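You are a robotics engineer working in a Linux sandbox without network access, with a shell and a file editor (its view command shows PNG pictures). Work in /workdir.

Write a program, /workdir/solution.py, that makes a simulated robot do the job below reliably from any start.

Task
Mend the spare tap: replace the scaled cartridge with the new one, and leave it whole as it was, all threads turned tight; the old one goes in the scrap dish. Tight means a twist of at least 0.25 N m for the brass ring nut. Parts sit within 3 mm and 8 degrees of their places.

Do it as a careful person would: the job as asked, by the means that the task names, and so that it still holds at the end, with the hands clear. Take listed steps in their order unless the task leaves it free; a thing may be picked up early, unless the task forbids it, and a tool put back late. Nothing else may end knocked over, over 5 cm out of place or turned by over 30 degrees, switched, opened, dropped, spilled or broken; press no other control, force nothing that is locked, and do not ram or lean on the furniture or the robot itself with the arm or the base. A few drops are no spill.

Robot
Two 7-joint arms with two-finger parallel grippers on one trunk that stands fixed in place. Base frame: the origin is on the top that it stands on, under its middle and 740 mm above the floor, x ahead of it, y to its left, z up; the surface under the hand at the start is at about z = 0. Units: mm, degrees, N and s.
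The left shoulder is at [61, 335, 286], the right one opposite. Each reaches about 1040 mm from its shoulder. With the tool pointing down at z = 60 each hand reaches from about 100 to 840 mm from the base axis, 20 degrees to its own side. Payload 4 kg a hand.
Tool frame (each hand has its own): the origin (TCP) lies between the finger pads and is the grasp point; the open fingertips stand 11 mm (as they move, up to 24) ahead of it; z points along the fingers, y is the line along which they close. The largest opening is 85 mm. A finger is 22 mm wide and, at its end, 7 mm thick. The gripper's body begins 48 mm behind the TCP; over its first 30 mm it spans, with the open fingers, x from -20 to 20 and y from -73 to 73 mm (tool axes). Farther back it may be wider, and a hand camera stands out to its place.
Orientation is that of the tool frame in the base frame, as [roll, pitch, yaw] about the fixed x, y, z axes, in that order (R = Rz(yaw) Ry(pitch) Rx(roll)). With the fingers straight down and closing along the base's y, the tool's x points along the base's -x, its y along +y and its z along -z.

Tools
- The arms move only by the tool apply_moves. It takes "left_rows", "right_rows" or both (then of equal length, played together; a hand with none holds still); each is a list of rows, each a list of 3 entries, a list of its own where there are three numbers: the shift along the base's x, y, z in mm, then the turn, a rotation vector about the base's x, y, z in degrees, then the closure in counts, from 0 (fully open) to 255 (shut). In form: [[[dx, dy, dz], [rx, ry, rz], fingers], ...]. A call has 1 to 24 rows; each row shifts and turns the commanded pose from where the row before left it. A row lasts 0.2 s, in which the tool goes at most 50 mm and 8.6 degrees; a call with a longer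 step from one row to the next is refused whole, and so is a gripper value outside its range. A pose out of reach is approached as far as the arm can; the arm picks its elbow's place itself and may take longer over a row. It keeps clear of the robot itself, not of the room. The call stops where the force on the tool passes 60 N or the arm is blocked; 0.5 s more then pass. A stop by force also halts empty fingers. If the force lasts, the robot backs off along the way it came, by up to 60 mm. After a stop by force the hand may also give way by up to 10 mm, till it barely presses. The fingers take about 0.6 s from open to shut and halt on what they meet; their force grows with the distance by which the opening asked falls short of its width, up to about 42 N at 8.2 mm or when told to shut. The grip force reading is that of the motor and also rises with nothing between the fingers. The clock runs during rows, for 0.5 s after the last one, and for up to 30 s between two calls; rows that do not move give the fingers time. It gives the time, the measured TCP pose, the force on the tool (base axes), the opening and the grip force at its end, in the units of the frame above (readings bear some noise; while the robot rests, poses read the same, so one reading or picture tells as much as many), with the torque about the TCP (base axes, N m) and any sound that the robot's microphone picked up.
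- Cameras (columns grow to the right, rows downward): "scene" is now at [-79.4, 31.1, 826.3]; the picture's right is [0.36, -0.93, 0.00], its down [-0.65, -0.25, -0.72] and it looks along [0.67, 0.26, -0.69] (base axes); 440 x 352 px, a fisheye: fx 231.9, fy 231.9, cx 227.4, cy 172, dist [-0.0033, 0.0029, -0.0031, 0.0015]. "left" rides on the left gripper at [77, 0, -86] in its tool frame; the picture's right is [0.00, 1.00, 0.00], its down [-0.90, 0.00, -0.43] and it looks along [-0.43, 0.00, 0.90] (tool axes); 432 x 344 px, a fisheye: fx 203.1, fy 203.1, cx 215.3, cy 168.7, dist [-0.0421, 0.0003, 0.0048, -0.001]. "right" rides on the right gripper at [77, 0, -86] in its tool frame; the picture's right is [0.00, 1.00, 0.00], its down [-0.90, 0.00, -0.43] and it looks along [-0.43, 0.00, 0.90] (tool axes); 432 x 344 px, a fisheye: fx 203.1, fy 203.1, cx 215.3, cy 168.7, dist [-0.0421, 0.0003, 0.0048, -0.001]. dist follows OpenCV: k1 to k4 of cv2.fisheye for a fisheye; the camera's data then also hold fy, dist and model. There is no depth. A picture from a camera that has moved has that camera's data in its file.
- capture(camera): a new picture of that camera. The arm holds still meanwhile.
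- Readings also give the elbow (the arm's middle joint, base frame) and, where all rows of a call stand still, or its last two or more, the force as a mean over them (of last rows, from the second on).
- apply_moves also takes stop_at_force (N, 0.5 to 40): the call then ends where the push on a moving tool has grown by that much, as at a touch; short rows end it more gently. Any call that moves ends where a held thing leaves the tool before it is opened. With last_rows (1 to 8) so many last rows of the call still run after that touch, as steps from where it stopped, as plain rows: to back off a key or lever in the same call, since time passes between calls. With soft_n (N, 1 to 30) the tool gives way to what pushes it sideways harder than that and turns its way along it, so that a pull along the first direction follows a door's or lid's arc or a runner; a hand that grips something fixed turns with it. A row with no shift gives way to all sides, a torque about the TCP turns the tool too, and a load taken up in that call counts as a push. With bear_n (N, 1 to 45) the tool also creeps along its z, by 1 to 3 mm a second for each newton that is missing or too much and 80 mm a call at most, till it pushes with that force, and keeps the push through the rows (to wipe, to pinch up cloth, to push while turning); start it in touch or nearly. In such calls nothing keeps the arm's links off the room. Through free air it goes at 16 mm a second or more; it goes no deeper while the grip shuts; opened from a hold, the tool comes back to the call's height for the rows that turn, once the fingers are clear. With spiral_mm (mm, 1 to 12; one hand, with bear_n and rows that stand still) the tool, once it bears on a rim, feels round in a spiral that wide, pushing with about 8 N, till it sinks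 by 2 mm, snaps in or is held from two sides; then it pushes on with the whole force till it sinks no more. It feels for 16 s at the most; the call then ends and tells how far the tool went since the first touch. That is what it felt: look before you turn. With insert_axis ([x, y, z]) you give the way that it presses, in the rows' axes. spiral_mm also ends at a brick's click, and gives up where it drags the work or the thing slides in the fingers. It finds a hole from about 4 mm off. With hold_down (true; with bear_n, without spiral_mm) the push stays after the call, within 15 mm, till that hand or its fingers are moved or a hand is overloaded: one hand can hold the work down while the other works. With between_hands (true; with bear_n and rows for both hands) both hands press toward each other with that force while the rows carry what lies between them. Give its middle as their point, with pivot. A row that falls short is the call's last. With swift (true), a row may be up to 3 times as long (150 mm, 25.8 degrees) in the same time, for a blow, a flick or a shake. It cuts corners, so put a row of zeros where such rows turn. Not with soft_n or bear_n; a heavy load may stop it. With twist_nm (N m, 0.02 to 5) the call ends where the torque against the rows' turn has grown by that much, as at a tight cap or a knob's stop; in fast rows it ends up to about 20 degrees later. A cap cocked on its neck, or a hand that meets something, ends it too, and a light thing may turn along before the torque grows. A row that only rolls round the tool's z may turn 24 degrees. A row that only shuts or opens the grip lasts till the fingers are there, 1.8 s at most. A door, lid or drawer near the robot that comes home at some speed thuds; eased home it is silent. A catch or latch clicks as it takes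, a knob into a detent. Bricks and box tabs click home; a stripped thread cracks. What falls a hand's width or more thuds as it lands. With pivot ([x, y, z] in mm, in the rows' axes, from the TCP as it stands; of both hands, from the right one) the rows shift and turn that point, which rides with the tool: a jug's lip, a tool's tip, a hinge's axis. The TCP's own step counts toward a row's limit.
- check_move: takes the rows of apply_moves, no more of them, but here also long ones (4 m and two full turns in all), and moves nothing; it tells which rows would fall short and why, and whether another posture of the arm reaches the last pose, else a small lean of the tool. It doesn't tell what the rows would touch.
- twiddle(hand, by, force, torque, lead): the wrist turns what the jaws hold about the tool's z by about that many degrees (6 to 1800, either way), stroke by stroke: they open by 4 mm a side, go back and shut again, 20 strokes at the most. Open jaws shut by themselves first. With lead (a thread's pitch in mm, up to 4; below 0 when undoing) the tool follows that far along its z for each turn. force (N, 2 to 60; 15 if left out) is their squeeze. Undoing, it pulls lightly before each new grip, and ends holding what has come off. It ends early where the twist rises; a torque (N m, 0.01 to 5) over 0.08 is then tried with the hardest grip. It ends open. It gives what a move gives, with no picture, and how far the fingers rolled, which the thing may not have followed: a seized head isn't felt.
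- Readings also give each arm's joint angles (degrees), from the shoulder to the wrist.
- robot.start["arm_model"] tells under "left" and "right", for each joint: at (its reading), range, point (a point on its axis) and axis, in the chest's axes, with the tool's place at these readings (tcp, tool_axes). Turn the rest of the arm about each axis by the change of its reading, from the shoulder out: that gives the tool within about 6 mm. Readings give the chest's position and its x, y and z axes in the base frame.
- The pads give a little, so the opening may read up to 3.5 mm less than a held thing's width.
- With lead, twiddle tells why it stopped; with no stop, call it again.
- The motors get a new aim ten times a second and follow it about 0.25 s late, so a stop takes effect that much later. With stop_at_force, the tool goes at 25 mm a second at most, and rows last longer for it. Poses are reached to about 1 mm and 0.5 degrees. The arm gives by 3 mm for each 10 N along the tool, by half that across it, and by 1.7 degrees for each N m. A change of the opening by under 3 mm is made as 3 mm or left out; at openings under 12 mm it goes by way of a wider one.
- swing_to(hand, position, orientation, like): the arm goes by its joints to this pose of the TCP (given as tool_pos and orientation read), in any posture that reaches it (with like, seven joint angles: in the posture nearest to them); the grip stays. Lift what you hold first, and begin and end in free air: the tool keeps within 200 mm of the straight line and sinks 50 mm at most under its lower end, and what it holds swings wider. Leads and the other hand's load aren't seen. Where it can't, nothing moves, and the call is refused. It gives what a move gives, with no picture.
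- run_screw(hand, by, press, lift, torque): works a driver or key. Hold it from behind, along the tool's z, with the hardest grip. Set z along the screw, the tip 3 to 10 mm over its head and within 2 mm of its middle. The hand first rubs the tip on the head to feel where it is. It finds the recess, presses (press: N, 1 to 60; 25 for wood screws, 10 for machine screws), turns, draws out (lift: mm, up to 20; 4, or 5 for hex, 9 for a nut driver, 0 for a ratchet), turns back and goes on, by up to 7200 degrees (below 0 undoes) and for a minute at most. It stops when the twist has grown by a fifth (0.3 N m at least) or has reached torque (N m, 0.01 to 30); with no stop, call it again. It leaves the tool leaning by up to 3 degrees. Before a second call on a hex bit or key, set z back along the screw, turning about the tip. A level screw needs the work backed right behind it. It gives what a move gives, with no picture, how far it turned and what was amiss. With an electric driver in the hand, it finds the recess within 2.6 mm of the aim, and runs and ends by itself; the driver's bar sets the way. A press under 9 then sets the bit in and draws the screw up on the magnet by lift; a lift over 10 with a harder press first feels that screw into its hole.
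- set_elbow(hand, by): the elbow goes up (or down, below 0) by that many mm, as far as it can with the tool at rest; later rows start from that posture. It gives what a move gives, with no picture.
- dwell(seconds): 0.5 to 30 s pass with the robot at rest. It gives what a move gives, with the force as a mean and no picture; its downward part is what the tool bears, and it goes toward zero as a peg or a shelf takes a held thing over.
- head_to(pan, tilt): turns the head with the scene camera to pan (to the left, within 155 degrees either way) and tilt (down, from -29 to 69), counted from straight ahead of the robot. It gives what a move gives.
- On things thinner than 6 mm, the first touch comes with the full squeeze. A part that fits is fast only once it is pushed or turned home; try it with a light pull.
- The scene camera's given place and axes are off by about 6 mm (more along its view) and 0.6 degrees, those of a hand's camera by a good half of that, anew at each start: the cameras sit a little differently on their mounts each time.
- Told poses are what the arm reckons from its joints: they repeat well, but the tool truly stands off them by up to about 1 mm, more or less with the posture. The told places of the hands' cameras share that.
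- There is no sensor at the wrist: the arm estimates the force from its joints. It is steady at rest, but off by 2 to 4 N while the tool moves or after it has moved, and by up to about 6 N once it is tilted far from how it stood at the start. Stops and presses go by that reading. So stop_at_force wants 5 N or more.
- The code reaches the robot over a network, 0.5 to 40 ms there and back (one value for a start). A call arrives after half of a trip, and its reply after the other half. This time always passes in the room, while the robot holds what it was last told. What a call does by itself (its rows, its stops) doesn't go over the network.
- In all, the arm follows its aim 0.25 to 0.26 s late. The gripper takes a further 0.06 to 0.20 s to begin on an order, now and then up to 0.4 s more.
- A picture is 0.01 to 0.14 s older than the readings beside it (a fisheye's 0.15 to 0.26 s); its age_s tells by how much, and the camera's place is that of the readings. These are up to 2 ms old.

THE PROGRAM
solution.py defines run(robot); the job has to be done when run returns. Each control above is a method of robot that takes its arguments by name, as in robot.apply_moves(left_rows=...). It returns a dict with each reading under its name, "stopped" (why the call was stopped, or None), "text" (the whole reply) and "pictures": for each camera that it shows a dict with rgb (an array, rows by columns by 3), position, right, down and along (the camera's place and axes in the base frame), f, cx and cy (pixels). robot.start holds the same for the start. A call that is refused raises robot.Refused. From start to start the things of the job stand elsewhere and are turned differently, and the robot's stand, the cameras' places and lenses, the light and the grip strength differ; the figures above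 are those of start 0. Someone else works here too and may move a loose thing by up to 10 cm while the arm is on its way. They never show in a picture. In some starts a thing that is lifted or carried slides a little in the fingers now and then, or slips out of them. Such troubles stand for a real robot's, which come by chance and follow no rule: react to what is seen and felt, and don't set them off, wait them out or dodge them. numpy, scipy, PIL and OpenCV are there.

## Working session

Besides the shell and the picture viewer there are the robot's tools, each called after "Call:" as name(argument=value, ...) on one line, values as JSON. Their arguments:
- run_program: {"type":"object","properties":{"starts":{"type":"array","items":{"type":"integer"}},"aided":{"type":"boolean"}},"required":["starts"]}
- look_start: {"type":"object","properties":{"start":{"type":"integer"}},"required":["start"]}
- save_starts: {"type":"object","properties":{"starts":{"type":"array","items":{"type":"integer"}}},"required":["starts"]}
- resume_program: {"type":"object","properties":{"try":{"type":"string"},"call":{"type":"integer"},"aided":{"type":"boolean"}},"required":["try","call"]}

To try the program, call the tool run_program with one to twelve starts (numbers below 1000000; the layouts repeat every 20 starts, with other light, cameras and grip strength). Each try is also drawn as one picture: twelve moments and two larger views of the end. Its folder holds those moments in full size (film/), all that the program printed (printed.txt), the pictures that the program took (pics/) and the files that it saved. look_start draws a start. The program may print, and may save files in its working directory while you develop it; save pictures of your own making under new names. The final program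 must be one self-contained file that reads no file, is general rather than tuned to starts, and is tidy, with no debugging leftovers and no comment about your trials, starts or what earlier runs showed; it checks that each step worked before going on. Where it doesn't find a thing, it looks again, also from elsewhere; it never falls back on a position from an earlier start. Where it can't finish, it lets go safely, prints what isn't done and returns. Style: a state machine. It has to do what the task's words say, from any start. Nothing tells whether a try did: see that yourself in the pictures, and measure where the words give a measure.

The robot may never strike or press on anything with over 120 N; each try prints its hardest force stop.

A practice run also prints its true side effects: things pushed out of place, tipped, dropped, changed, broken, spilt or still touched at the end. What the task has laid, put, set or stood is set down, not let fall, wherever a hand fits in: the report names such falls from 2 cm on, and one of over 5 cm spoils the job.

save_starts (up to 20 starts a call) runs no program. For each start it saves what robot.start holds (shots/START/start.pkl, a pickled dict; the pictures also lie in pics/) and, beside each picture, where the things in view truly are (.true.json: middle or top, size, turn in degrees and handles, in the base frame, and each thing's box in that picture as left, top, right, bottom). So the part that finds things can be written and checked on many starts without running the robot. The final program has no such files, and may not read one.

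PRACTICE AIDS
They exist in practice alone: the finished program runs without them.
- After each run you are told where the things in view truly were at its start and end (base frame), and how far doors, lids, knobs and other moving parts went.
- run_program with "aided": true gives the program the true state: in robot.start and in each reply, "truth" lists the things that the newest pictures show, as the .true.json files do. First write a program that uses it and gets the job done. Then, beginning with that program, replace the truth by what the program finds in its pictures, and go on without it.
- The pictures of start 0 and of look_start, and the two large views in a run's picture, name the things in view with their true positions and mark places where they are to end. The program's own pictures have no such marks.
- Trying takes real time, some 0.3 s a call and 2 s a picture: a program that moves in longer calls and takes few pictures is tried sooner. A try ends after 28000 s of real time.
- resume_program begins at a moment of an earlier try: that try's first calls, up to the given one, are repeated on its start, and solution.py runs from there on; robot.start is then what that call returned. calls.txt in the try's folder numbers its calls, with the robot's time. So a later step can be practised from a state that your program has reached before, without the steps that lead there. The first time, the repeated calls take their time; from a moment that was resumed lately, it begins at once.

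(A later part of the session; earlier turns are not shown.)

```bash
cd /workdir && cat src/d_parts.py && cat dev/tail.py && cat dev/f.sh dev/build.sh
```

```text
# ---------------------------------------------------------------- loose things

@dataclass(frozen=True)
class Part:
    name: str
    width: float    # of its round body
    length: float   # of that body
    height: float   # in all
    hold: float     # the TCP's height over its foot
    seat: float     # its foot's height in the whole tap
    entered: float  # with its foot below this height it has found its way on
    crown: float    # the height, in the whole tap, at which the fingertips meet it
    span: float     # their opening for that


HANDLE = Part("handle", 48, 24, 36, 25, 131, 142, 156, 14)
DOME = Part("dome cover", 52, 38, 38, 32, 92, 108, 128.5, 30)
NUT = Part("ring nut", 47, 26, 26, 25, 96, 110, 122, 30)
OLD = Part("scaled cartridge", 35, 40, 66, 49.5, 80, 96, 146, 0)
NEW = Part("new cartridge", 35, 40, 66, 44, 80, 96, 146, 0)

THREAD_PITCH, THREAD_LENGTH = 1.5, 4.5
LEVER_LENGTH, LEVER_WIDTH, LEVER_TOP = 93.0, 22.0, 167.0
LEVER_GRIP = np.array([80.0, 0.0, 18.0])    # from the middle of the hub
DISH_SIZE, DISH_RIM, DISH_FLOOR = (130.0, 110.0), 25.0, 4.0


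@dataclass
class Pose:
    """Where a part rests: the point under its body, its yaw, and its roll from upright about that yaw."""
    part: Part
    ground: np.ndarray
    yaw: float = 0.0
    roll: float = 0.0
    score: float = 1.0
    evidence: np.ndarray = None    # what the views so far say for each of its ways

    def ways(self):
        """The part in this place in each way that it may rest."""
        return [replace(self, roll=roll, yaw=float(yaw)) for roll in LOOKS[self.part].marks
                for yaw in (range(0, 360, 15) if roll % 180 or self.part is HANDLE else [0])]

    @property
    def lying(self):
        return self.roll % 180 != 0

    @property
    def middle(self):
        return self.ground + UP * (self.part.width if self.lying else self.part.length) / 2

    @property
    def axes(self):
        propped = 0.0 if self.part is not HANDLE or self.roll == 0 else 9.0 if self.lying else -6.0
        return turn("z", self.yaw) @ turn("y", propped) @ turn("x", self.roll)

    def endwise(self, phi):
        """Whether jaws at this phi close along the axis of a lying part."""
        return self.lying and abs(heading(phi) @ heading(self.yaw)) > 0.7

    def thickness(self, phi):
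        """What the jaws close on."""
        return self.part.width if not self.endwise(phi) else self.part.length if self.part is HANDLE else self.part.height

    @property
    def hold(self):
        """The TCP's height over the ground.  The old cartridge is taken low down, as its roll is hard to see."""
        return self.part.width / 2 + 10 if self.lying or self.part is OLD and self.ground[2] < OLD.seat else self.part.hold

    @property
    def top(self):
        return self.ground[2] + (self.part.width if self.lying else self.part.height)

    def grip(self, phi, tilt):
        """Where the TCP goes to hold the part with the tool at these angles."""
        thickness = self.thickness(phi)
        middle = self.points(UP * thickness / 2) if self.endwise(phi) else self.middle
        depth = self.ground[2] + self.hold - self.middle[2]
        return middle - max(depth, fingertip(thickness) - 6 if tilt else 0) * tool_axes(phi, tilt)[:, 2]

    def matches(self, other):
        """Whether a grip that suits one pose suits the other."""
        turned = abs(wrap(self.yaw - other.yaw)) if self.lying or self.part is HANDLE else 0.0
        return self.roll == other.roll and turned < 20 and apart(self.ground, other.ground) < 12

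    def points(self, local):
        """Points given from the part's foot in its own axes."""
        return self.middle + (local - UP * self.part.length / 2) @ self.axes.T


@dataclass
class Grip:
    """A way to take a part from the table."""
    phi: float
    tilt: float = 0.0
    slack: float = 30.0     # by how much the jaws open wider than the part
    second: float = None    # the roll to a second grip that centres the part; None for a makeshift grip

    def opening(self, pose):
        return min(pose.thickness(self.phi) + self.slack, 85.0)

    def likeness(self, other):
        steps = [wrap(2 * (self.phi - other.phi)) / 60, (self.tilt - other.tilt) / 30, (self.slack - other.slack) / 20]
        return float(np.exp(-np.sum(np.square(steps))))


@dataclass
class Dish:
    place: np.ndarray
    yaw: float


def find_dish(views):
    """The red dish, or None."""
    red = table_layer(views, "red", DISH_RIM - 5)
    score, middle, yaw = find_rectangle(red, 1.0 - red, DISH_SIZE, 9.0)
    return Dish(at(middle, DISH_FLOOR), yaw) if score > 0.35 else None


def holds_something(view, dish):
    """Whether a patch of the dish's floor is covered."""
    points = TABLE.points(DISH_FLOOR + 12)[TABLE.box(dish.place, dish.yaw, np.array(DISH_SIZE) - 40)]
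    return (view.read(view.red, points) < 0.3).sum() * TABLE.cell ** 2 > 400


def ring(radius, z):
    return np.array([radius * heading(angle) + z * UP for angle in range(0, 360, 12)])


def lathe(*profile):
    """Points on a turned surface, from its (radius, height) profile going up the outside, with their normals."""
    points, normals = [], []
    for (r0, z0), (r1, z1) in zip(profile, profile[1:]):
        points += [ring(r0, z0), ring(r1, z1)]
        normals += [ring(z1 - z0, r0 - r1) / np.hypot(r1 - r0, z1 - z0)] * 2
    return np.concatenate(points), np.concatenate(normals)


@dataclass
class Looks:
    """What tells a part in a picture."""
    colour: str         # a colour class of View
    marks: dict         # for each roll that it can rest in: a layer of View, points where it is high and where low
    body: tuple         # from lathe
    extras: tuple = ()  # more convex pieces in that colour
    holes: tuple = ()   # convex pieces that may show any colour
    mirror: bool = False


LEVER = np.array([(x, y, z + rise) for x, z in ((22, 15), (LEVER_LENGTH, 30)) for y in (-11, 11) for rise in (0, 5)], float)
HUB = lathe((0, 0), (24, 0), (24, 18), (22, 21), (14, 23), (0, 24))
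CAP = lathe((0, 0), (26, 0), (26, 27), (23, 33), (13, 38))
CARTRIDGE = lathe((0, 0), (17.5, 0), (17.5, 40), (0, 40))
STEM = (np.vstack([ring(12, 40), ring(12, 48)]), np.vstack([ring(4.5, 48), ring(4.5, 66)]))
DOTS = ("ruddy", ring(0.8, 23.3) + [0, -DOTS_APART / 2, 0], ring(0.8, 23.3) + [0, DOTS_APART / 2, 0])
CAP_HOLE, NUT_HOLE = ("shade", ring(16, 37), ring(10, 38)), (ring(15, 26), ring(10, 26))
PALE_STEM = ("grey", np.vstack([ring(7, 46), ring(2, 57)])[::2], ring(15, 30))
LOOKS = {
    HANDLE: Looks("grey", {0: DOTS, 90: None, 180: None, 270: None}, HUB, (LEVER,), mirror=True),
    DOME: Looks("grey", {0: CAP_HOLE, 90: None, 180: CAP_HOLE}, CAP, holes=(ring(14, 38),), mirror=True),
    NUT: Looks("brass", {0: ("shade", *NUT_HOLE), 90: None, 180: ("brass", *NUT_HOLE)},
               lathe((0, 0), (23.5, 0), (23.5, 26), (0, 26)), holes=(ring(13.5, 26),)),
    OLD: Looks("mottled", {0: None, 90: None}, CARTRIDGE, STEM),
    NEW: Looks("blue", {0: PALE_STEM, 90: PALE_STEM}, CARTRIDGE, holes=STEM),
}


class Patch:
    """A piece of a picture laid on a level plane, where a part's outline is tried against its colour."""

    LEVEL, RADIUS, CELL, RIM = 20.0, 135.0, 1.25, 11.0
    TRUST = 0.15    # the most that earlier knowledge adds to a score

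    def __init__(self, view, part, middle, hidden):
        self.view, self.looks = view, LOOKS[part]
        self.grid = Grid(middle - self.RADIUS, middle + self.RADIUS, self.CELL)
        points = self.grid.points(self.LEVEL)
        seen = view.shows(points) & ~hidden[TABLE.index(points)]
        colour = view.read(getattr(view, self.looks.colour), points)
        self.shown, self.inside, self.outside = (np.where(seen, colour, np.float32(unseen)) for unseen in (0, 0.65, 0.15))

    def paint(self, pieces, rim=0.0):
        """A mask of what these convex pieces cover, and of a rim round them."""
        eye, mask = self.view.place, np.zeros(self.inside.shape, np.uint8)
        for piece in pieces:
            flat = eye + (piece - eye) * ((self.LEVEL - eye[2]) / (piece[:, 2:] - eye[2]))
            hull = cv2.convexHull(np.rint((flat[:, :2] - self.grid.low)[:, ::-1] * 16 / self.CELL).astype(np.int32))
            cv2.fillConvexPoly(mask, hull, 1, cv2.LINE_8, 4)
            if rim:
                cv2.polylines(mask, [hull], True, 1, int(2 * rim / self.CELL), cv2.LINE_8, 4)
        return mask

    def cover(self, pose):
        """Masks of where the part would show its colour in this pose, and of its surroundings."""
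        looks = self.looks
        body = pose.points(looks.body[0])
        if looks.mirror:    # where chrome mirrors the table it looks like the table
            normals, rays = looks.body[1] @ pose.axes.T, body - self.view.place
            facing = (rays * normals).sum(axis=1)
            upward = rays[:, 2] - 2 * facing * normals[:, 2] > -0.25 * np.linalg.norm(rays, axis=1)
            body = body[(facing < 0) & (upward | (looks.body[1][:, 2] < -0.9))]
        pieces = [body] + [pose.points(piece) for piece in looks.extras]
        cover, holes = self.paint(pieces), self.paint([pose.points(piece) for piece in looks.holes])
        return cover if pose.lying else cover & ~holes, self.paint(pieces, self.RIM) & ~cover & ~holes

    def score(self, pose):
        """How well this pose explains the picture, from 0 to 1."""
        cover, around = self.cover(pose)
        marked = 0.4
        if self.looks.marks[pose.roll]:
            layer, *spots = self.looks.marks[pose.roll]
            high, low = self.view.read(getattr(self.view, layer), pose.points(np.array(spots)))
            marked = float(np.tanh(np.maximum(high - low, 0) / 0.4).mean())
        outline = cv2.mean(self.inside, cover)[0] * (1 - cv2.mean(self.outside, around)[0]) ** 2
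        return outline * ramp(cv2.mean(self.shown, cover)[0], 0.05, 0.35) * (0.7 + 0.3 * marked)

    def refine(self, pose, steps, spin=0.0):
        """Shift the pose while its score grows, and turn it by spin degrees for each mm of a step."""
        best = self.score(pose)
        moves = [(heading(angle), 0.0) for angle in range(0, 360, 90)]
        if spin and (pose.lying or pose.part is HANDLE):
            moves += [(np.zeros(3), spin), (np.zeros(3), -spin)]
        for step in steps:
            for _ in range(4):
                tries = [replace(pose, ground=pose.ground + step * shift, yaw=pose.yaw + step * turned) for shift, turned in moves]
                scores = [self.score(other) for other in tries]
                if max(scores) <= best:
                    break
                best, pose = max(scores), tries[np.argmax(scores)]
        return replace(pose, score=best)

    def sight(self, seed, expected):
        """The pose near the seed that best suits this picture and, if it lies as expected, what was known before."""
        poses = [self.refine(way, (5, 2.5)) for way in seed.ways()]
        bonus = np.zeros(len(poses))
        if expected:
            known = expected.evidence
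            if known is None:
                known = np.array([expected.matches(way) for way in expected.ways()], float)
            bonus = np.maximum(self.TRUST + 0.8 * (known - known.max()), 0)
            bonus *= [apart(pose.ground, expected.ground) < 12 for pose in poses]
        evidence = bonus + [pose.score for pose in poses]
        best = self.refine(poses[evidence.argmax()], (2.5, 1.2, 0.6), 2.0)
        return replace(best, score=best.score + bonus[evidence.argmax()], evidence=evidence)


def blobs(view, part, hidden, within):
    """Places on the table where the part's colour stands out from what is around it."""
    points = TABLE.points(Patch.LEVEL)
    colour = view.read(getattr(view, LOOKS[part].colour), points) * (view.shows(points) & ~hidden)
    spread = part.width / 4 / TABLE.cell
    peak = (blur(colour, 1.2 * spread) - 1.5 * blur(colour, 3 * spread)) * within
    for _ in range(4):
        cell = np.unravel_index(peak.argmax(), peak.shape)
        if peak[cell] < 0.03:
            return
        yield points[cell]
        peak[TABLE.disc(points[cell], 30)] = 0


def find_poses(view, part, hidden, within, floor, expected=None):
    """The poses of a part that the picture may show, with their scores.

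    hidden, within and floor are layers on TABLE: what something else covers in this view,
    where to look, and how high a part would rest.
    """
    seeds = [expected] if expected else []
    for blob in blobs(view, part, hidden, within):
        rise = floor[TABLE.index(blob)] + part.width / 2 - Patch.LEVEL
        ground = at(blob + (view.place - blob) * rise / (view.place[2] - Patch.LEVEL), floor[TABLE.index(blob)])
        if not expected or apart(ground, expected.ground) > 10:
            seeds.append(Pose(part, ground))
    return [Patch(view, part, seed.ground, hidden).sight(seed, expected) for seed in seeds]


def changed(view, before):
    """The cells of TABLE near which two views from the same place differ."""
    points = TABLE.points(Patch.LEVEL)
    steps = [view.read(getattr(view, name), points) - before.read(getattr(before, name), points)
             for name in ("shade", "ruddy", "sallow")]
    change = sum(np.abs(step - blur(step, 10)) for step in steps)
    return blur(change, 2.5) > 0.1


# ======== DEV
import pickle as _pk, time as _tm
SLIPS=4; SLIP_P=dict(handle=.3,dome=.5,ring=.6,scaled=.3,new=.4)
_S=dict(state='',truth={},job=None,t0=_tm.time(),n=0)
def _log(*a):
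    with open('log.txt','a') as f: print(*a,file=f)
def _name(part,T):
    key={HANDLE:'handle',DOME:'dome',NUT:'nut',OLD:'scaled',NEW:'new cart'}[part]
    return next((T[k] for k in T if key in k and 'goal' not in k and 'centre' in T[k]),None)
class _Robot:
    def __init__(s,r): s.r=r; s.start=r.start; s.Refused=r.Refused
    def __getattr__(s,k): return getattr(s.r,k)
    def check_move(s,**k):
        r=s.r.check_move(**k); _S['n']+=1
        if 'short' in r['text']: _log(_S['n'],'  CHECK',r['text'][:200])
        return r
    def apply_moves(s,**k):
        j=_S['job']
        if DEV_EXTRA and j.hand.loaded and 'right_rows' in k and len(k)==1 and _S.get('load')!=id(j.held):
            _S['load']=id(j.held); _S['keep']=j.held; _S['at']=None
            rng=_S.setdefault('rng',np.random.default_rng(int(abs(s.start['right_tool_pos'][0]*1000+s.start['pictures']['right']['rgb'].sum()))+DEV_EXTRA))
            c=_S.setdefault('slips',Counter())
            if c[j.stage()]<1 and sum(c.values())<SLIPS and rng.random()<SLIP_P[j.part.name.split()[0]]: _S['at']=int(rng.choice([1,2,3,5,7,9,12])); c[j.stage()]+=1
        if DEV_EXTRA and j.hand.loaded and _S.get('at') is not None and 'right_rows' in k and len(k)==1:
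            rows=k['right_rows']; n=_S['at']; _S['at']-=len(rows)
            if n<=len(rows):
                _S['at']=None; z=[[0,0,0],[0,0,0]]
                s.r.apply_moves(right_rows=rows[:max(n,1)]+[z+[int(3*(85.1-j.hand.opening-5))]]*3); _S['n']+=1; _log('>>> INJECTED SLIP')
                s.r.apply_moves(right_rows=[z+[int(3*(85.1-j.hand.opening-5))]]); k=dict(right_rows=[z+[255]])
        r=s.r.apply_moves(**k); _S['n']+=1
        h='right' if 'right_rows' in k else 'left'
        rows=k[h+'_rows']; d=np.sum([x[0] for x in rows],0); a=np.sum([x[1] for x in rows],0)
        ex=[l for l in r['text'].split('\n') if not l.startswith(('clock','left_','right_','chest','head')) and 'joints allow' not in l and 'as much as' not in l and 'so far' not in l]
        _log(f"{_S['n']} {r['clock']:.0f} {'L ' if h=='left' else ''}{_S['state']} d{np.round(d,1).tolist()} a{a[2]:.0f} g{rows[0][2]}",{x:y for x,y in k.items() if x!=h+'_rows'} or '','p',r[h+'_tool_pos'],'F',r[h+'_contact_force'],'Tz',r[h+'_ft_torque'][2],'w',r[h+'_grip_width'],'j',np.round(r[h+'_joint angles'])[[0,1,2,6]].astype(int).tolist(),'STOP' if r['stopped'] else '',ex or '')
        return r
    def swing_to(s,**k):
        r=s.r.swing_to(**k); _S['n']+=1; h=k['hand']; _log(_S['n'],r['clock'],'SWING',h,r[h+'_tool_pos'],r[h+'_joint angles'],r['stopped']); return r
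    def set_elbow(s,**k):
        e0=_S['job'].hand.elbow; p0=_S['job'].hand.place
        try: r=s.r.set_elbow(**k)
        except s.Refused as x: _log('ELBOW refused',x); raise
        _S['n']+=1; _log(_S['n'],r['clock'],'ELBOW',e0,r['right_elbow'],np.round(r['right_tool_pos']-p0,1),r['stopped'],[l for l in r['text'].split('\n') if 'elbow' in l and not l.startswith(('left_','right_'))]); return r
    def capture(s,camera):
        r=s.r.capture(camera=camera); _S['n']+=1; j=_S['job']; h=j.hand
        T={x['name']:x for x in r.get('truth') or []}; _S['truth']=T
        pz=lambda p:(p.ground,p.yaw,p.roll) if isinstance(p,Pose) else p
        m=dict(pic=r['pictures'][camera],truth=r.get('truth'),hand=(h.place,h.axes,h.opening) if camera=='right' else None,mount=h.mount,state=_S['state'],part=j.part and j.part.name,load=h.loaded and j.part.name,tap=j.tap and (j.tap.place,j.tap.yaw),n=_S['n'],where={k.name:pz(v) for k,v in j.where.items()},dish=j.dish and (j.dish.place,j.dish.yaw),bare=j.table and np.packbits(j.table.bare),height=j.table and j.table.height.astype(np.uint16) if 'search' in _S['state'] else None)
        _pk.dump(m,open(f"v{_S['n']:03d}_{_S['state'].replace(':','_')}.pkl",'wb'))
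        t=j.part and _name(j.part,T)
        if t and not h.loaded: _log('   TRUE',j.part.name,t['centre'],'yaw',t['yaw'],'tilt',t['tilt'])
        if h.loaded and t:
            c=np.array(t['centre'])-(34.5*heading(t['yaw']) if j.part is HANDLE else 0)
            _log('   INHAND',j.part.name,'rel',np.round((c-h.place)@h.axes-[0,0,j.part.hold-j.part.height/2],1).tolist(),'tilt',t['tilt'],'yaw',round(wrap(t['yaw']-h.phi)),'z',h.place[2])
        return r
_fp=find_poses
def find_poses(view,part,*a,**k):
    t0=_tm.process_time(); P=_fp(view,part,*a,**k)
    _log('   FOUND',part.name,[(np.round(p.ground,1).tolist(),round(wrap(p.yaw)),p.roll,round(float(p.score),2)) for p in sorted(P,key=lambda p:-p.score)[:3]],f'{_tm.process_time()-t0:.1f}s'); return P
for _k in 'clear_view survey calibrate choose search take_off pick_off park scrap fetch stand_up hand_over take_back offer straighten screw press finish recover give_up'.split():
    def _wrap(f,k):
        def g(self,*a):
            _S['state']=k+':'+(self.part.name.split()[0] if self.part else ''); return f(self,*a)
        g.__name__=k; return g
    if hasattr(Job,_k): setattr(Job,_k,_wrap(getattr(Job,_k),_k))
_tm0=Job.tap_moved
def _tm1(self):
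    d=_tm0(self); T=_S['truth'].get('spare mixer tap')
    _log('   TAP moved',round(d,2),np.round(self.tap.place[:2],1).tolist(),T and np.round((self.tap.place-np.array(T['centre'])+35*heading(T['yaw']))[:2],1).tolist()); return d
Job.tap_moved=_tm1
_pg=Job.plan_grip
def _pg1(self,pose):
    g=_pg(self,pose); _log('   GRIP',round(g.phi),g.tilt,g.slack,g.second,'end' if pose.endwise(g.phi) else '','worth',round(float(self.room().grip_worth(pose,g)),1),'tried',len(self.tried)); return g
Job.plan_grip=_pg1
_print=print
def print(*a,**k):
    _print(*a,**k)
    if 'file' not in k: _log('>>>',*a)
if DEV_EXTRA:
    _lift=Job.lift
    def _lift2(self,pose,tilt=None):
        _lift(self,pose,tilt)
        if self.part is HANDLE and self.where[OLD] is SCRAPPED and _S['state'].startswith('fetch') and not pose.roll:
            e=float(np.random.default_rng().uniform(-18,18)); self.facing+=e; _log('>>> INJECTED YAW',e)
    Job.lift=_lift2
def run(robot):
    _pk.dump({k:v for k,v in robot.start.items()},open('start.pkl','wb'))
    j=Job(_Robot(robot)); _S['job']=j
    try: j.run()
    finally: print('real',round(_tm.time()-_S['t0']),'calls',_S['n'])
sed "s/{'stop_at_force': \([0-9.]*\)}/sf\1/; s/, /,/g; s/stopped in row.*the torque grew.*/TWIST/; s/d\[0.0,0.0,0.0\] //; s/ a-\?0 / /" | cut -c1-${1:-170}
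#!/bin/bash
# build.sh final | dev [extra]
cd /workdir
if [ "$1" = final ]; then cat src/[a-g]_*.py > solution.py
else (cat src/[a-g]_*.py; echo "DEV_EXTRA=${2:-0}"; cat dev/tail.py; [ -n "$3" ] && cat dev/$3) > solution.py; fi
python3 -c "import ast;ast.parse(open('solution.py').read())" && wc -l solution.py
```

```bash
cd /workdir && ls runs/032_start344 && cat runs/032_start344/log.txt | bash dev/f.sh 190 | tail -70
```

```text
calls.txt
film
film.png
log.txt
pics
printed.txt
solution.py
start.pkl
v005_survey_.pkl
v007_survey_.pkl
v009_survey_.pkl
v012_survey_.pkl
v014_calibrate_.pkl
v016_calibrate_.pkl
v018_calibrate_.pkl
v020_calibrate_.pkl
v022_calibrate_.pkl
v025_search_new.pkl
v027_search_new.pkl
v030_search_new.pkl
v032_search_new.pkl
v036_take_off_handle.pkl
v038_take_off_handle.pkl
v040_take_off_handle.pkl
v054_take_off_dome.pkl
v056_take_off_dome.pkl
v058_take_off_dome.pkl
v069_search_dome.pkl
v075_fetch_dome.pkl
v079_fetch_dome.pkl
v082_fetch_dome.pkl
v098_take_off_ring.pkl
v100_take_off_ring.pkl
v102_take_off_ring.pkl
v158_search_ring.pkl
v160_search_ring.pkl
v163_search_ring.pkl
v165_search_ring.pkl
v169_pick_off_ring.pkl
v171_pick_off_ring.pkl
v194_search_ring.pkl
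v197_search_ring.pkl
v199_search_ring.pkl
v201_search_ring.pkl
v210_take_off_scaled.pkl
v212_take_off_scaled.pkl
v214_take_off_scaled.pkl
v220_scrap_scaled.pkl
v222_scrap_scaled.pkl
v224_scrap_scaled.pkl
v230_scrap_scaled.pkl
v235_fetch_new.pkl
v238_fetch_new.pkl
v241_fetch_new.pkl
v248_search_new.pkl
v250_search_new.pkl
v252_search_new.pkl
v254_search_new.pkl
v260_fetch_new.pkl
v263_fetch_new.pkl
v266_fetch_new.pkl
v281_fetch_new.pkl
v284_fetch_new.pkl
v287_fetch_new.pkl
v294_offer_new.pkl
v296_offer_new.pkl
v303_press_new.pkl
339 565 fetch:ring g147  p [350.1,-135.0,439.3] F [3.1,2.7,0.7] Tz 0.02 w 35.9 j [33,5,0,147]  
340 567 fetch:ring d[-67.6,148.1,-74.8] a-65 g147  p [282.0,13.7,364.7] F [4.4,0.6,-0.3] Tz 0.12 w 35.9 j [53,13,-5,56]  
341 570 fetch:ring d[-82.7,181.0,-91.4] a-80 g147  p [199.8,194.9,273.4] F [2.3,1.8,-0.6] Tz -0.11 w 35.9 j [79,34,8,-37]  
342 571 fetch:ring d[-52.6,115.2,-58.2] a-51 g147  p [160.2,281.1,230.4] F [2.7,0.7,-0.2] Tz -0.03 w 35.9 j [86,47,16,-78]  ['right hand out of reach,approached as far as the arm can: row 6 
343 572 fetch:ring d[-13.0,28.2,-15.4] a-13 g147  p [160.4,281.3,230.6] F [2.7,0.8,0.2] Tz -0.04 w 35.9 j [86,47,16,-78]  ['right hand out of reach,approached as far as the arm can: row 1 (r
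>>> fetch (ring nut): the arm cannot reach its aim
344 573 recover:ring g100  p [160.4,281.3,230.6] F [2.7,0.8,0.1] Tz -0.04 w 52.2 j [86,47,16,-78]  
   GRIP 344 30.0 30.0 None end worth -17.4 tried 6
346 574 fetch:ring g87  p [160.4,281.3,230.5] F [2.7,0.7,0.2] Tz -0.04 w 55.9 j [86,47,16,-78]  
347 575 fetch:ring d[-13.2,28.0,-15.5] a-13 g87  p [160.4,281.3,230.6] F [2.9,0.9,0.1] Tz -0.03 w 55.9 j [86,47,16,-78]  ['right hand out of reach,approached as far as the arm can: row 1 (ro
348 576 fetch:ring d[-13.2,28.0,-15.6] a-13 g87  p [160.3,281.3,230.6] F [2.7,0.6,0.0] Tz -0.04 w 55.9 j [86,47,16,-78]  ['right hand out of reach,approached as far as the arm can: row 1 (ro
>>> fetch (ring nut): the arm cannot reach its aim
349 577 recover:ring g40  p [160.3,281.3,230.5] F [2.8,0.7,0.1] Tz -0.03 w 72.2 j [86,47,16,-78]  
350 578 recover:ring d[0.0,0.0,119.5] g40  p [160.2,281.5,350.4] F [2.6,0.8,0.4] Tz 0.08 w 72.2 j [83,50,15,-81]  
351 590.2 SWING right [350.6,-134.8,440.0] [31.6,5.4,-2.2,76.4,0.0,98.3,146.0] None
   GRIP 164 -40.0 30.0 None end worth -23.4 tried 7
353 592 fetch:ring g87  p [350.6,-134.8,440.0] F [2.4,1.6,-0.2] Tz -0.04 w 55.9 j [32,5,-2,146]  
354 593 fetch:ring d[-87.2,190.3,-96.4] a-7 g87  p [262.6,55.6,343.3] F [2.9,-0.1,1.8] Tz -0.06 w 55.9 j [55,18,-10,108]  
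355 595 fetch:ring d[-116.2,253.8,-128.6] a-9 g87  p [173.3,252.3,244.2] F [3.0,-1.4,0.1] Tz -0.02 w 55.9 j [75,43,-9,83]  ['right hand out of reach,approached as far as the arm can: row 7 (
356 596 fetch:ring d[-26.1,57.0,-29.2] a-2 g87  p [173.2,252.0,243.8] F [2.6,-0.9,-0.3] Tz 0.04 w 55.9 j [75,43,-9,84]  ['right hand out of reach,approached as far as the arm can: row 1 (row
>>> fetch (ring nut): the arm cannot reach its aim
357 597 recover:ring g40  p [173.2,252.0,243.8] F [2.5,-1.0,-0.4] Tz 0.04 w 72.2 j [75,43,-9,84]  
358   CHECK right hand would fall short: row 1,2,3,4,5,6,7,8,9 (row 1: the arm would meet the other arm; short by 21.0 mm and 62.0 degrees; another posture of the arm reaches the last pose)
359   CHECK right hand would fall short: row 1,2,3,4,5,6,7,8,9 (row 1: the arm would meet the other arm; short by 22.0 mm and 61.0 degrees; another posture of the arm reaches the last pose)
360   CHECK right hand would fall short: row 1,2,3,4,5,6,7,8,9 (row 1: the arm would meet the other arm; short by 22.0 mm and 61.0 degrees; another posture of the arm reaches the last pose)
361   CHECK right hand would fall short: row 1,2,3,4,5,6,7,8,9 (row 1: the arm would meet the other arm; short by 21.0 mm and 62.0 degrees; another posture of the arm reaches the last pose)
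362   CHECK right hand would fall short: row 1,2,3,4,5,6,7,8,9 (row 1: the arm would meet the other arm; short by 23.0 mm and 31.0 degrees; no clear posture reaches the last pose from here)
   GRIP 164 -40.0 10.0 None end worth -27.4 tried 8
364 598 fetch:ring g147  p [173.2,252.0,243.7] F [2.5,-0.9,-0.4] Tz 0.02 w 35.9 j [75,43,-9,84]  
365 599 fetch:ring d[-26.0,57.3,-28.7] a-2 g147  p [173.2,252.0,243.7] F [2.4,-1.0,-0.5] Tz 0.03 w 35.9 j [75,43,-9,84]  ['right hand out of reach,approached as far as the arm can: row 1 (ro
366 600 fetch:ring d[-26.0,57.3,-28.7] a-2 g147  p [173.2,252.0,243.7] F [2.5,-0.9,-0.4] Tz 0.03 w 35.9 j [75,43,-9,84]  ['right hand out of reach,approached as far as the arm can: row 1 (ro
>>> fetch (ring nut): the arm cannot reach its aim
367 601 recover:ring g100  p [173.2,252.0,243.7] F [2.6,-0.7,-0.4] Tz 0.03 w 52.2 j [75,43,-9,84]  
368 602 recover:ring d[0.0,0.0,106.3] g100  p [173.2,251.0,349.9] F [1.5,1.2,0.4] Tz -0.11 w 52.2 j [76,43,-10,84]  
369 606.1 SWING right [349.8,-135.1,439.9] [33.3,5.1,-0.4,76.8,0.0,98.0,146.1] None
   GRIP 344 30.0 10.0 None end worth -12.6 tried 9
371 607 fetch:ring g147  p [350.1,-135.0,439.8] F [5.3,1.1,0.2] Tz -0.02 w 35.9 j [33,5,0,146]  
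372 610 fetch:ring d[-67.6,148.1,-74.9] a-65 g147  p [282.4,13.8,365.3] F [3.2,1.2,1.6] Tz 0.0 w 35.9 j [53,13,-5,56]  
373 612 fetch:ring d[-82.7,181.0,-91.6] a-80 g147  p [200.1,195.0,273.3] F [1.8,0.8,1.4] Tz 0.09 w 35.9 j [79,34,8,-37]  
374 614 fetch:ring d[-52.6,115.2,-58.3] a-51 g147  p [161.0,280.5,231.2] F [2.7,0.0,-1.5] Tz -0.04 w 35.9 j [86,47,15,-78]  ['right hand out of reach,approached as far as the arm can: row 6 
375 615 fetch:ring d[-13.8,28.8,-16.2] a-13 g147  p [160.9,280.6,231.1] F [3.5,-0.9,-1.7] Tz -0.03 w 35.9 j [86,47,15,-78]  ['right hand out of reach,approached as far as the arm can: row 1 
>>> fetch (ring nut): the arm cannot reach its aim
376 616 recover:ring g100  p [160.9,280.6,231.1] F [3.4,-1.0,-1.6] Tz -0.03 w 52.2 j [86,47,15,-78]  
377   CHECK right hand would fall short: row 1,2,3,4,5,6,7,8,9 (row 1: the arm would meet the other arm; short by 11.0 mm and 24.0 degrees; no clear posture reaches the last pose from here)
   GRIP 344 20.0 30.0 None end worth -15.4 tried 10
379 617 fetch:ring g87  p [160.9,280.6,231.0] F [3.6,-0.7,-1.6] Tz -0.03 w 55.9 j [86,47,15,-78]  
380 618 fetch:ring d[-13.7,28.7,-16.0] a-13 g87  p [160.9,280.6,231.0] F [3.6,-0.7,-1.5] Tz -0.03 w 55.9 j [86,47,15,-78]  ['right hand out of reach,approached as far as the arm can: row 1 (
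381 619 fetch:ring d[-13.7,28.7,-16.0] a-13 g87  p [160.9,280.6,231.0] F [3.5,-0.7,-1.7] Tz -0.03 w 55.9 j [86,47,15,-78]  ['right hand out of reach,approached as far as the arm can: row 1 (
>>> fetch (ring nut): the arm cannot reach its aim
382 620 recover:ring g40  p [160.9,280.6,231.0] F [3.6,-0.9,-1.7] Tz -0.02 w 72.2 j [86,47,15,-78]  
383 621 recover:ring d[0.0,0.0,119.0] g40  p [161.0,280.2,350.4] F [3.1,1.1,-0.6] Tz -0.07 w 72.2 j [83,49,15,-80]  
384 633.1 SWING right [350.4,-135.3,439.5] [32.7,5.3,-0.8,76.6,-0.2,98.2,146.4] None
385   CHECK right hand would fall short: row 3,4,5,6,7,8,9 (row 3: the arm would meet the other arm; short by 57.0 mm and 11.0 degrees; no clear posture reaches the last pose from here)
386   CHECK right hand would fall short: row 3,4,5,6,7,8,9 (row 3: the arm would meet the other arm; short by 57.0 mm and 11.0 degrees; no clear posture reaches the last pose from here)
387   CHECK right hand would fall short: row 3,4,5,6,7,8,9 (row 3: the arm would meet the other arm; short by 40.0 mm and 8.0 degrees; no clear posture reaches the last pose from here)
388   CHECK right hand would fall short: row 3,4,5,6,7,8,9 (row 3: the arm would meet the other arm; short by 51.0 mm and 10.0 degrees; no clear posture reaches the last pose from here)
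389   CHECK right hand would fall short: row 3,4,5,6,7,8,9 (row 3: the arm would meet the other arm; short by 34.0 mm and 7.0 degrees; no clear posture reaches the last pose from here)
390   CHECK right hand would fall short: row 3,4,5,6,7,8,9 (row 3: the arm would meet the other arm; short by 34.0 mm and 7.0 degrees; no clear posture reaches the last pose from here)
   GRIP 164 -40.0 30.0 None end worth -23.4 tried 11
392 634 fetch:ring g87  p [350.4,-135.2,439.6] F [4.2,0.3,-2.0] Tz -0.06 w 55.9 j [33,5,-1,146]  
393 637 fetch:ring d[-87.1,190.5,-96.3] a-7 g87  p [263.7,55.2,344.8] F [3.9,-0.1,-1.0] Tz -0.08 w 55.9 j [54,18,-12,108]  
394 639 fetch:ring d[-116.1,254.0,-128.3] a-9 g87  p [173.2,252.5,244.7] F [2.9,-0.3,0.4] Tz -0.15 w 55.9 j [75,43,-10,83]  ['right hand out of reach,approached as far as the arm can: row 7 
395 640 fetch:ring d[-26.0,56.8,-29.7] a-2 g87  p [173.9,252.4,245.3] F [1.9,1.2,1.0] Tz -0.17 w 55.9 j [75,43,-10,83]  ['right hand out of reach,approached as far as the arm can: row 1 (row
>>> fetch (ring nut): the arm cannot reach its aim
396 641 give_up:ring g0  p [173.0,252.2,245.2] F [1.9,1.5,0.5] Tz -0.15 w 84.7 j [75,43,-10,83]  
397 642 L give_up:ring g0  p [279.3,540.4,399.2] F [1.6,-0.7,-0.8] Tz -0.13 w 85.1 j [-3,-3,39,132]  
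>>> Not done: the handle is on the table.
>>> Not done: the dome cover is on the table.
>>> Not done: the ring nut is on the table.
>>> real 1046 calls 397
```

```bash
cd /workdir && grep -n -E ">>>|GRIP|TRUE" runs/032_start347/log.txt | bash dev/f.sh 150 | tail -42; echo; grep -E "out of reach" runs/032_start347/log.txt | head -3 | cut -c1-400
```

```text
281:   TRUE ring nut [487.0,-438.0,13.0] yaw 13.0 tilt 0
288:>>> INJECTED SLIP
290:>>> fetch (ring nut): the part slipped out of the fingers
299:   TRUE ring nut [490.0,-439.0,13.0] yaw 11.0 tilt 0
301:   GRIP -73 0.0 30.0 90.0  worth 36.4 tried 1
306:   TRUE ring nut [490.0,-439.0,13.0] yaw 11.0 tilt 0
311:   TRUE ring nut [490.0,-439.0,13.0] yaw 11.0 tilt 0
316:   TRUE ring nut [490.0,-439.0,13.0] yaw 11.0 tilt 0
390:   TRUE ring nut [212.0,12.0,109.0] yaw 23.0 tilt 0
397:   GRIP -11 0.0 30.0 90.0  worth 36.4 tried 1
400:   TRUE dome cover [163.0,184.0,19.0] yaw -114.0 tilt 0
405:   TRUE dome cover [107.0,158.0,19.0] yaw -114.0 tilt 0
408:   GRIP -51 0.0 30.0 90.0  worth 36.8 tried 1
411:   TRUE dome cover [107.0,158.0,19.0] yaw -114.0 tilt 0
416:   TRUE dome cover [107.0,158.0,19.0] yaw -114.0 tilt 0
420:   TRUE dome cover [107.0,158.0,19.0] yaw -114.0 tilt 0
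427:>>> INJECTED SLIP
429:>>> offer (dome cover): the part slipped out of the fingers
433:   TRUE dome cover [73.0,229.0,19.0] yaw -133.0 tilt 180
435:   GRIP 104 -40.0 30.0 None  worth 8.9 tried 1
440:>>> fetch (dome cover): the arm cannot reach its aim
444:   GRIP -46 30.0 10.0 None  worth 4.5 tried 2
450:>>> fetch (dome cover): the arm cannot reach its aim
457:   GRIP -46 30.0 30.0 None  worth -2.7 tried 3
461:>>> fetch (dome cover): the arm cannot reach its aim
465:   GRIP 134 -40.0 10.0 None  worth 4.3 tried 4
470:>>> fetch (dome cover): the arm cannot reach its aim
473:   GRIP 119 -40.0 30.0 None  worth 8.6 tried 5
477:>>> fetch (dome cover): the arm cannot reach its aim
481:   GRIP 104 -40.0 10.0 None  worth 4.9 tried 6
487:>>> fetch (dome cover): the arm cannot reach its aim
490:   GRIP 134 -40.0 10.0 None  worth 4.3 tried 7
494:>>> fetch (dome cover): the arm cannot reach its aim
498:   GRIP -46 30.0 10.0 None  worth 4.5 tried 8
504:>>> fetch (dome cover): the arm cannot reach its aim
508:   GRIP -46 30.0 30.0 None  worth -2.7 tried 9
512:>>> fetch (dome cover): the arm cannot reach its aim
516:   GRIP 104 -40.0 30.0 None  worth 8.9 tried 10
522:>>> fetch (dome cover): the arm cannot reach its aim
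525:>>> Not done: the handle is on the table.
526:>>> Not done: the dome cover is on the table.
527:>>> real 1401 calls 481

405 687 fetch:dome d[-60.6, 74.8, -45.2] a-22 g9  p [99.1, 185.8, 237.7] F [-1.3, -3.3, 0.3] Tz 0.08 w 81.9 j [55, 44, -60, 2]  ['right hand out of reach, approached as far as the arm can: row 2 (row 2: the arm would meet the other arm; short by 18.0 mm and 4.0 degrees)']
406 688 fetch:dome d[-29.8, 38.4, -22.7] a-11 g9  p [99.3, 185.8, 237.7] F [-1.3, -3.1, 0.4] Tz 0.07 w 81.9 j [55, 44, -60, 2]  ['right hand out of reach, approached as far as the arm can: row 1 (row 1: the arm would meet the other arm; short by 27.0 mm and 6.0 degrees)']
414 708 fetch:dome d[-90.4, 115.7, -72.8] a-73 g69  p [76.2, 216.4, 219.1] F [0.2, -4.6, -1.0] Tz 0.11 w 61.9 j [95, 36, 13, -123]  ['right hand out of reach, approached as far as the arm can: row 10 (row 10: the arm would meet the other arm; short by 11.0 mm and 5.0 degrees)']
```

```bash
cd /workdir && grep -n -E ">>>|GRIP|TRUE|FOUND" runs/032_start351/log.txt | bash dev/f.sh 170 | tail -75
```

```text
921:   FOUND handle [([541.9,206.7,8.0],-112,180,0.68),([541.3,207.1,8.0],-111,180,0.68),([541.9,206.4,8.0],-97,180,0.65)] 4.8s
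922:   GRIP 388 -40.0 10.0 None  worth -74.0 tried 5
925:   TRUE handle [248.0,-13.0,24.0] yaw -58.0 tilt 174
926:   FOUND handle [([546.9,206.1,8.0],-116,180,0.65),([546.7,206.2,8.0],-100,180,0.62),([545.9,205.8,8.0],-97,180,0.62)] 5.3s
930:   TRUE handle [248.0,-13.0,24.0] yaw -58.0 tilt 174
931:   FOUND handle [([551.9,205.5,8.0],-120,180,0.63),([551.3,205.5,8.0],-104,180,0.63),([551.8,205.5,8.0],-102,180,0.63)] 3.8s
939:   GRIP 380 -40.0 30.0 None  worth -83.4 tried 6
942:   TRUE handle [248.0,-13.0,24.0] yaw -58.0 tilt 174
943:   FOUND handle [([568.3,207.2,8.0],-99,180,0.55),([564.0,206.2,8.0],-90,180,0.51),([568.2,204.3,8.0],-97,270,0.5)] 6.0s
946:   GRIP 441 -20.0 30.0 None  worth -92.7 tried 6
949:   TRUE handle [248.0,-13.0,24.0] yaw -58.0 tilt 174
950:   FOUND handle [([575.8,208.5,8.0],-112,180,0.66),([575.5,208.3,8.0],-108,180,0.65),([574.3,208.9,8.0],-90,180,0.64)] 5.0s
985:>>> fetch (handle): it is out of reach
991:   TRUE handle [248.0,-13.0,24.0] yaw -58.0 tilt 174
992:   FOUND handle [([267.7,-53.9,12.0],134,180,0.38),([242.3,-15.1,12.0],26,270,0.36),([291.1,-512.3,8.0],-77,270,0.19)] 3.8s
995:   TRUE handle [248.0,-13.0,24.0] yaw -58.0 tilt 174
996:   FOUND handle [([279.7,-50.6,12.0],13,270,0.41),([168.8,-219.3,0.0],-150,90,0.22),([85.0,123.6,0.0],164,270,0.14)] 3.4s
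998:   TRUE handle [248.0,-13.0,24.0] yaw -58.0 tilt 174
999:   FOUND handle [([508.5,-155.0,8.0],75,180,0.44),([260.5,-51.9,12.0],29,90,0.39),([223.6,16.9,12.0],2,180,0.38)] 4.3s
1001:   TRUE handle [248.0,-13.0,24.0] yaw -58.0 tilt 174
1002:   FOUND handle [([250.4,135.3,12.0],-135,90,0.33),([212.4,47.4,12.0],58,270,0.22),([504.8,-9.4,8.0],149,90,0.06)] 3.7s
1003:   GRIP 235 30.0 10.0 None  worth -65.7 tried 7
1008:   TRUE handle [248.0,-13.0,24.0] yaw -58.0 tilt 174
1009:   FOUND handle [([517.7,-174.5,8.0],69,270,0.58),([516.5,-184.8,8.0],69,270,0.49),([517.3,-183.5,8.0],70,270,0.48)] 3.9s
1010:   GRIP 249 20.0 10.0 None end worth -68.4 tried 7
1015:   TRUE handle [248.0,-13.0,24.0] yaw -58.0 tilt 174
1016:   FOUND handle [([524.1,-180.5,8.0],86,270,0.62),([527.0,-173.7,8.0],56,270,0.53),([524.6,-182.0,8.0],86,270,0.53)] 3.9s
1019:   TRUE handle [248.0,-13.0,24.0] yaw -58.0 tilt 174
1020:   FOUND handle [([533.3,-189.2,8.0],90,270,0.46),([532.9,-196.8,8.0],82,270,0.45),([533.3,-197.0,8.0],83,270,0.44)] 3.8s
1022:   GRIP 270 20.0 10.0 None end worth -73.1 tried 7
1027:   TRUE handle [248.0,-13.0,24.0] yaw -58.0 tilt 174
1028:   FOUND handle [([543.3,-185.4,8.0],127,90,0.52),([543.7,-185.3,8.0],127,90,0.51),([531.5,-185.1,8.0],94,270,0.51)] 3.7s
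1029:   GRIP 307 -40.0 10.0 None end worth -88.8 tried 7
1035:   TRUE handle [248.0,-13.0,24.0] yaw -58.0 tilt 174
1036:   FOUND handle [([543.0,-173.9,8.0],29,270,0.55),([540.8,-175.4,8.0],45,270,0.53),([541.1,-174.9,8.0],45,270,0.53)] 5.1s
1037:   GRIP 29 -40.0 30.0 None end worth -58.0 tried 7
1045:   TRUE handle [248.0,-13.0,24.0] yaw -58.0 tilt 174
1046:   FOUND handle [([544.9,-168.9,8.0],-38,180,0.59),([544.1,-169.1,8.0],-30,180,0.59),([548.6,-172.4,8.0],75,180,0.49)] 4.0s
1047:   GRIP 362 -40.0 30.0 None  worth -69.9 tried 7
1055:   TRUE handle [248.0,-13.0,24.0] yaw -58.0 tilt 174
1056:   FOUND handle [([544.9,-167.7,8.0],-37,180,0.56),([545.1,-168.4,8.0],-30,180,0.56),([545.0,-167.7,8.0],-46,180,0.53)] 4.7s
1060:   TRUE handle [248.0,-13.0,24.0] yaw -58.0 tilt 174
1061:   FOUND handle [([546.0,-168.5,8.0],-30,180,0.56),([546.1,-168.3,8.0],-30,180,0.55),([546.2,-168.5,8.0],-38,180,0.53)] 3.3s
1066:   TRUE handle [248.0,-13.0,24.0] yaw -58.0 tilt 174
1067:   FOUND handle [([552.8,-169.7,8.0],-34,180,0.56),([553.3,-171.0,8.0],-25,180,0.56),([552.6,-169.7,8.0],120,180,0.55)] 3.6s
1069:>>> fetch (handle): the fingers did not close on it
1077:   TRUE handle [248.0,-13.0,24.0] yaw -58.0 tilt 174
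1078:   FOUND handle [([272.2,-56.3,8.0],29,180,0.39),([272.0,-57.0,12.0],28,180,0.39),([243.5,-16.3,12.0],26,270,0.37)] 3.3s
1081:   TRUE handle [248.0,-13.0,24.0] yaw -58.0 tilt 174
1082:   FOUND handle [([279.6,-49.3,12.0],13,270,0.43),([166.0,-222.6,0.0],-150,90,0.17),([82.3,120.6,0.0],165,270,0.15)] 3.3s
1084:   TRUE handle [248.0,-13.0,24.0] yaw -58.0 tilt 174
1085:   FOUND handle [([77.4,-260.3,0.0],-135,90,0.4),([261.9,-51.9,12.0],29,90,0.39),([223.6,16.9,12.0],3,180,0.37)] 4.8s
1087:   TRUE handle [248.0,-13.0,24.0] yaw -58.0 tilt 174
1088:   FOUND handle [([81.9,-271.5,0.0],-73,180,0.47),([627.9,235.2,8.0],15,180,0.43),([669.4,247.7,0.0],7,90,0.43)] 5.0s
1094:   GRIP 15 -30.0 30.0 None  worth -90.2 tried 8
1098:   TRUE handle [248.0,-13.0,24.0] yaw -58.0 tilt 174
1099:   FOUND handle [([627.9,232.1,8.0],16,180,0.53),([626.0,232.0,8.0],169,180,0.51),([676.4,240.7,8.0],-91,90,0.41)] 4.8s
1134:>>> fetch (handle): it is out of reach
1140:   TRUE handle [248.0,-13.0,24.0] yaw -58.0 tilt 174
1141:   FOUND handle [([270.1,-58.9,12.0],31,270,0.38),([246.5,-13.0,12.0],-170,90,0.37),([291.1,-509.7,8.0],-77,270,0.21)] 4.3s
1144:   TRUE handle [248.0,-13.0,24.0] yaw -58.0 tilt 174
1145:   FOUND handle [([279.7,-49.3,12.0],13,270,0.42),([166.5,-220.7,0.0],-150,90,0.19)] 2.5s
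1147:   TRUE handle [248.0,-13.0,24.0] yaw -58.0 tilt 174
1148:   FOUND handle [([78.5,-261.9,0.0],-137,90,0.41),([262.0,-52.1,12.0],29,90,0.4),([223.7,16.9,12.0],4,180,0.37)] 4.5s
1150:   TRUE handle [248.0,-13.0,24.0] yaw -58.0 tilt 174
1151:   FOUND handle [([84.9,-272.7,0.0],-75,180,0.47),([628.1,236.5,8.0],15,180,0.44),([647.1,240.3,0.0],15,180,0.43)] 5.0s
1152:   GRIP 175 30.0 10.0 None  worth -65.3 tried 9
1156:   TRUE handle [248.0,-13.0,24.0] yaw -58.0 tilt 174
1157:   FOUND handle [([563.8,229.6,8.0],13,180,0.55),([562.9,238.0,8.0],-180,270,0.46),([658.4,242.3,8.0],13,90,0.43)] 4.9s
1158:   GRIP 180 30.0 30.0 None end worth -53.2 tried 9
1161:   TRUE handle [248.0,-13.0,24.0] yaw -58.0 tilt 174
1162:   FOUND handle [([566.2,231.0,8.0],-105,180,0.54),([567.9,233.0,8.0],-105,180,0.54),([660.4,242.3,8.0],17,90,0.42)] 5.0s
1193:>>> fetch (handle): it is out of reach
1196:>>> Not done: the handle is not found.
1197:>>> real 2788 calls 1059
```

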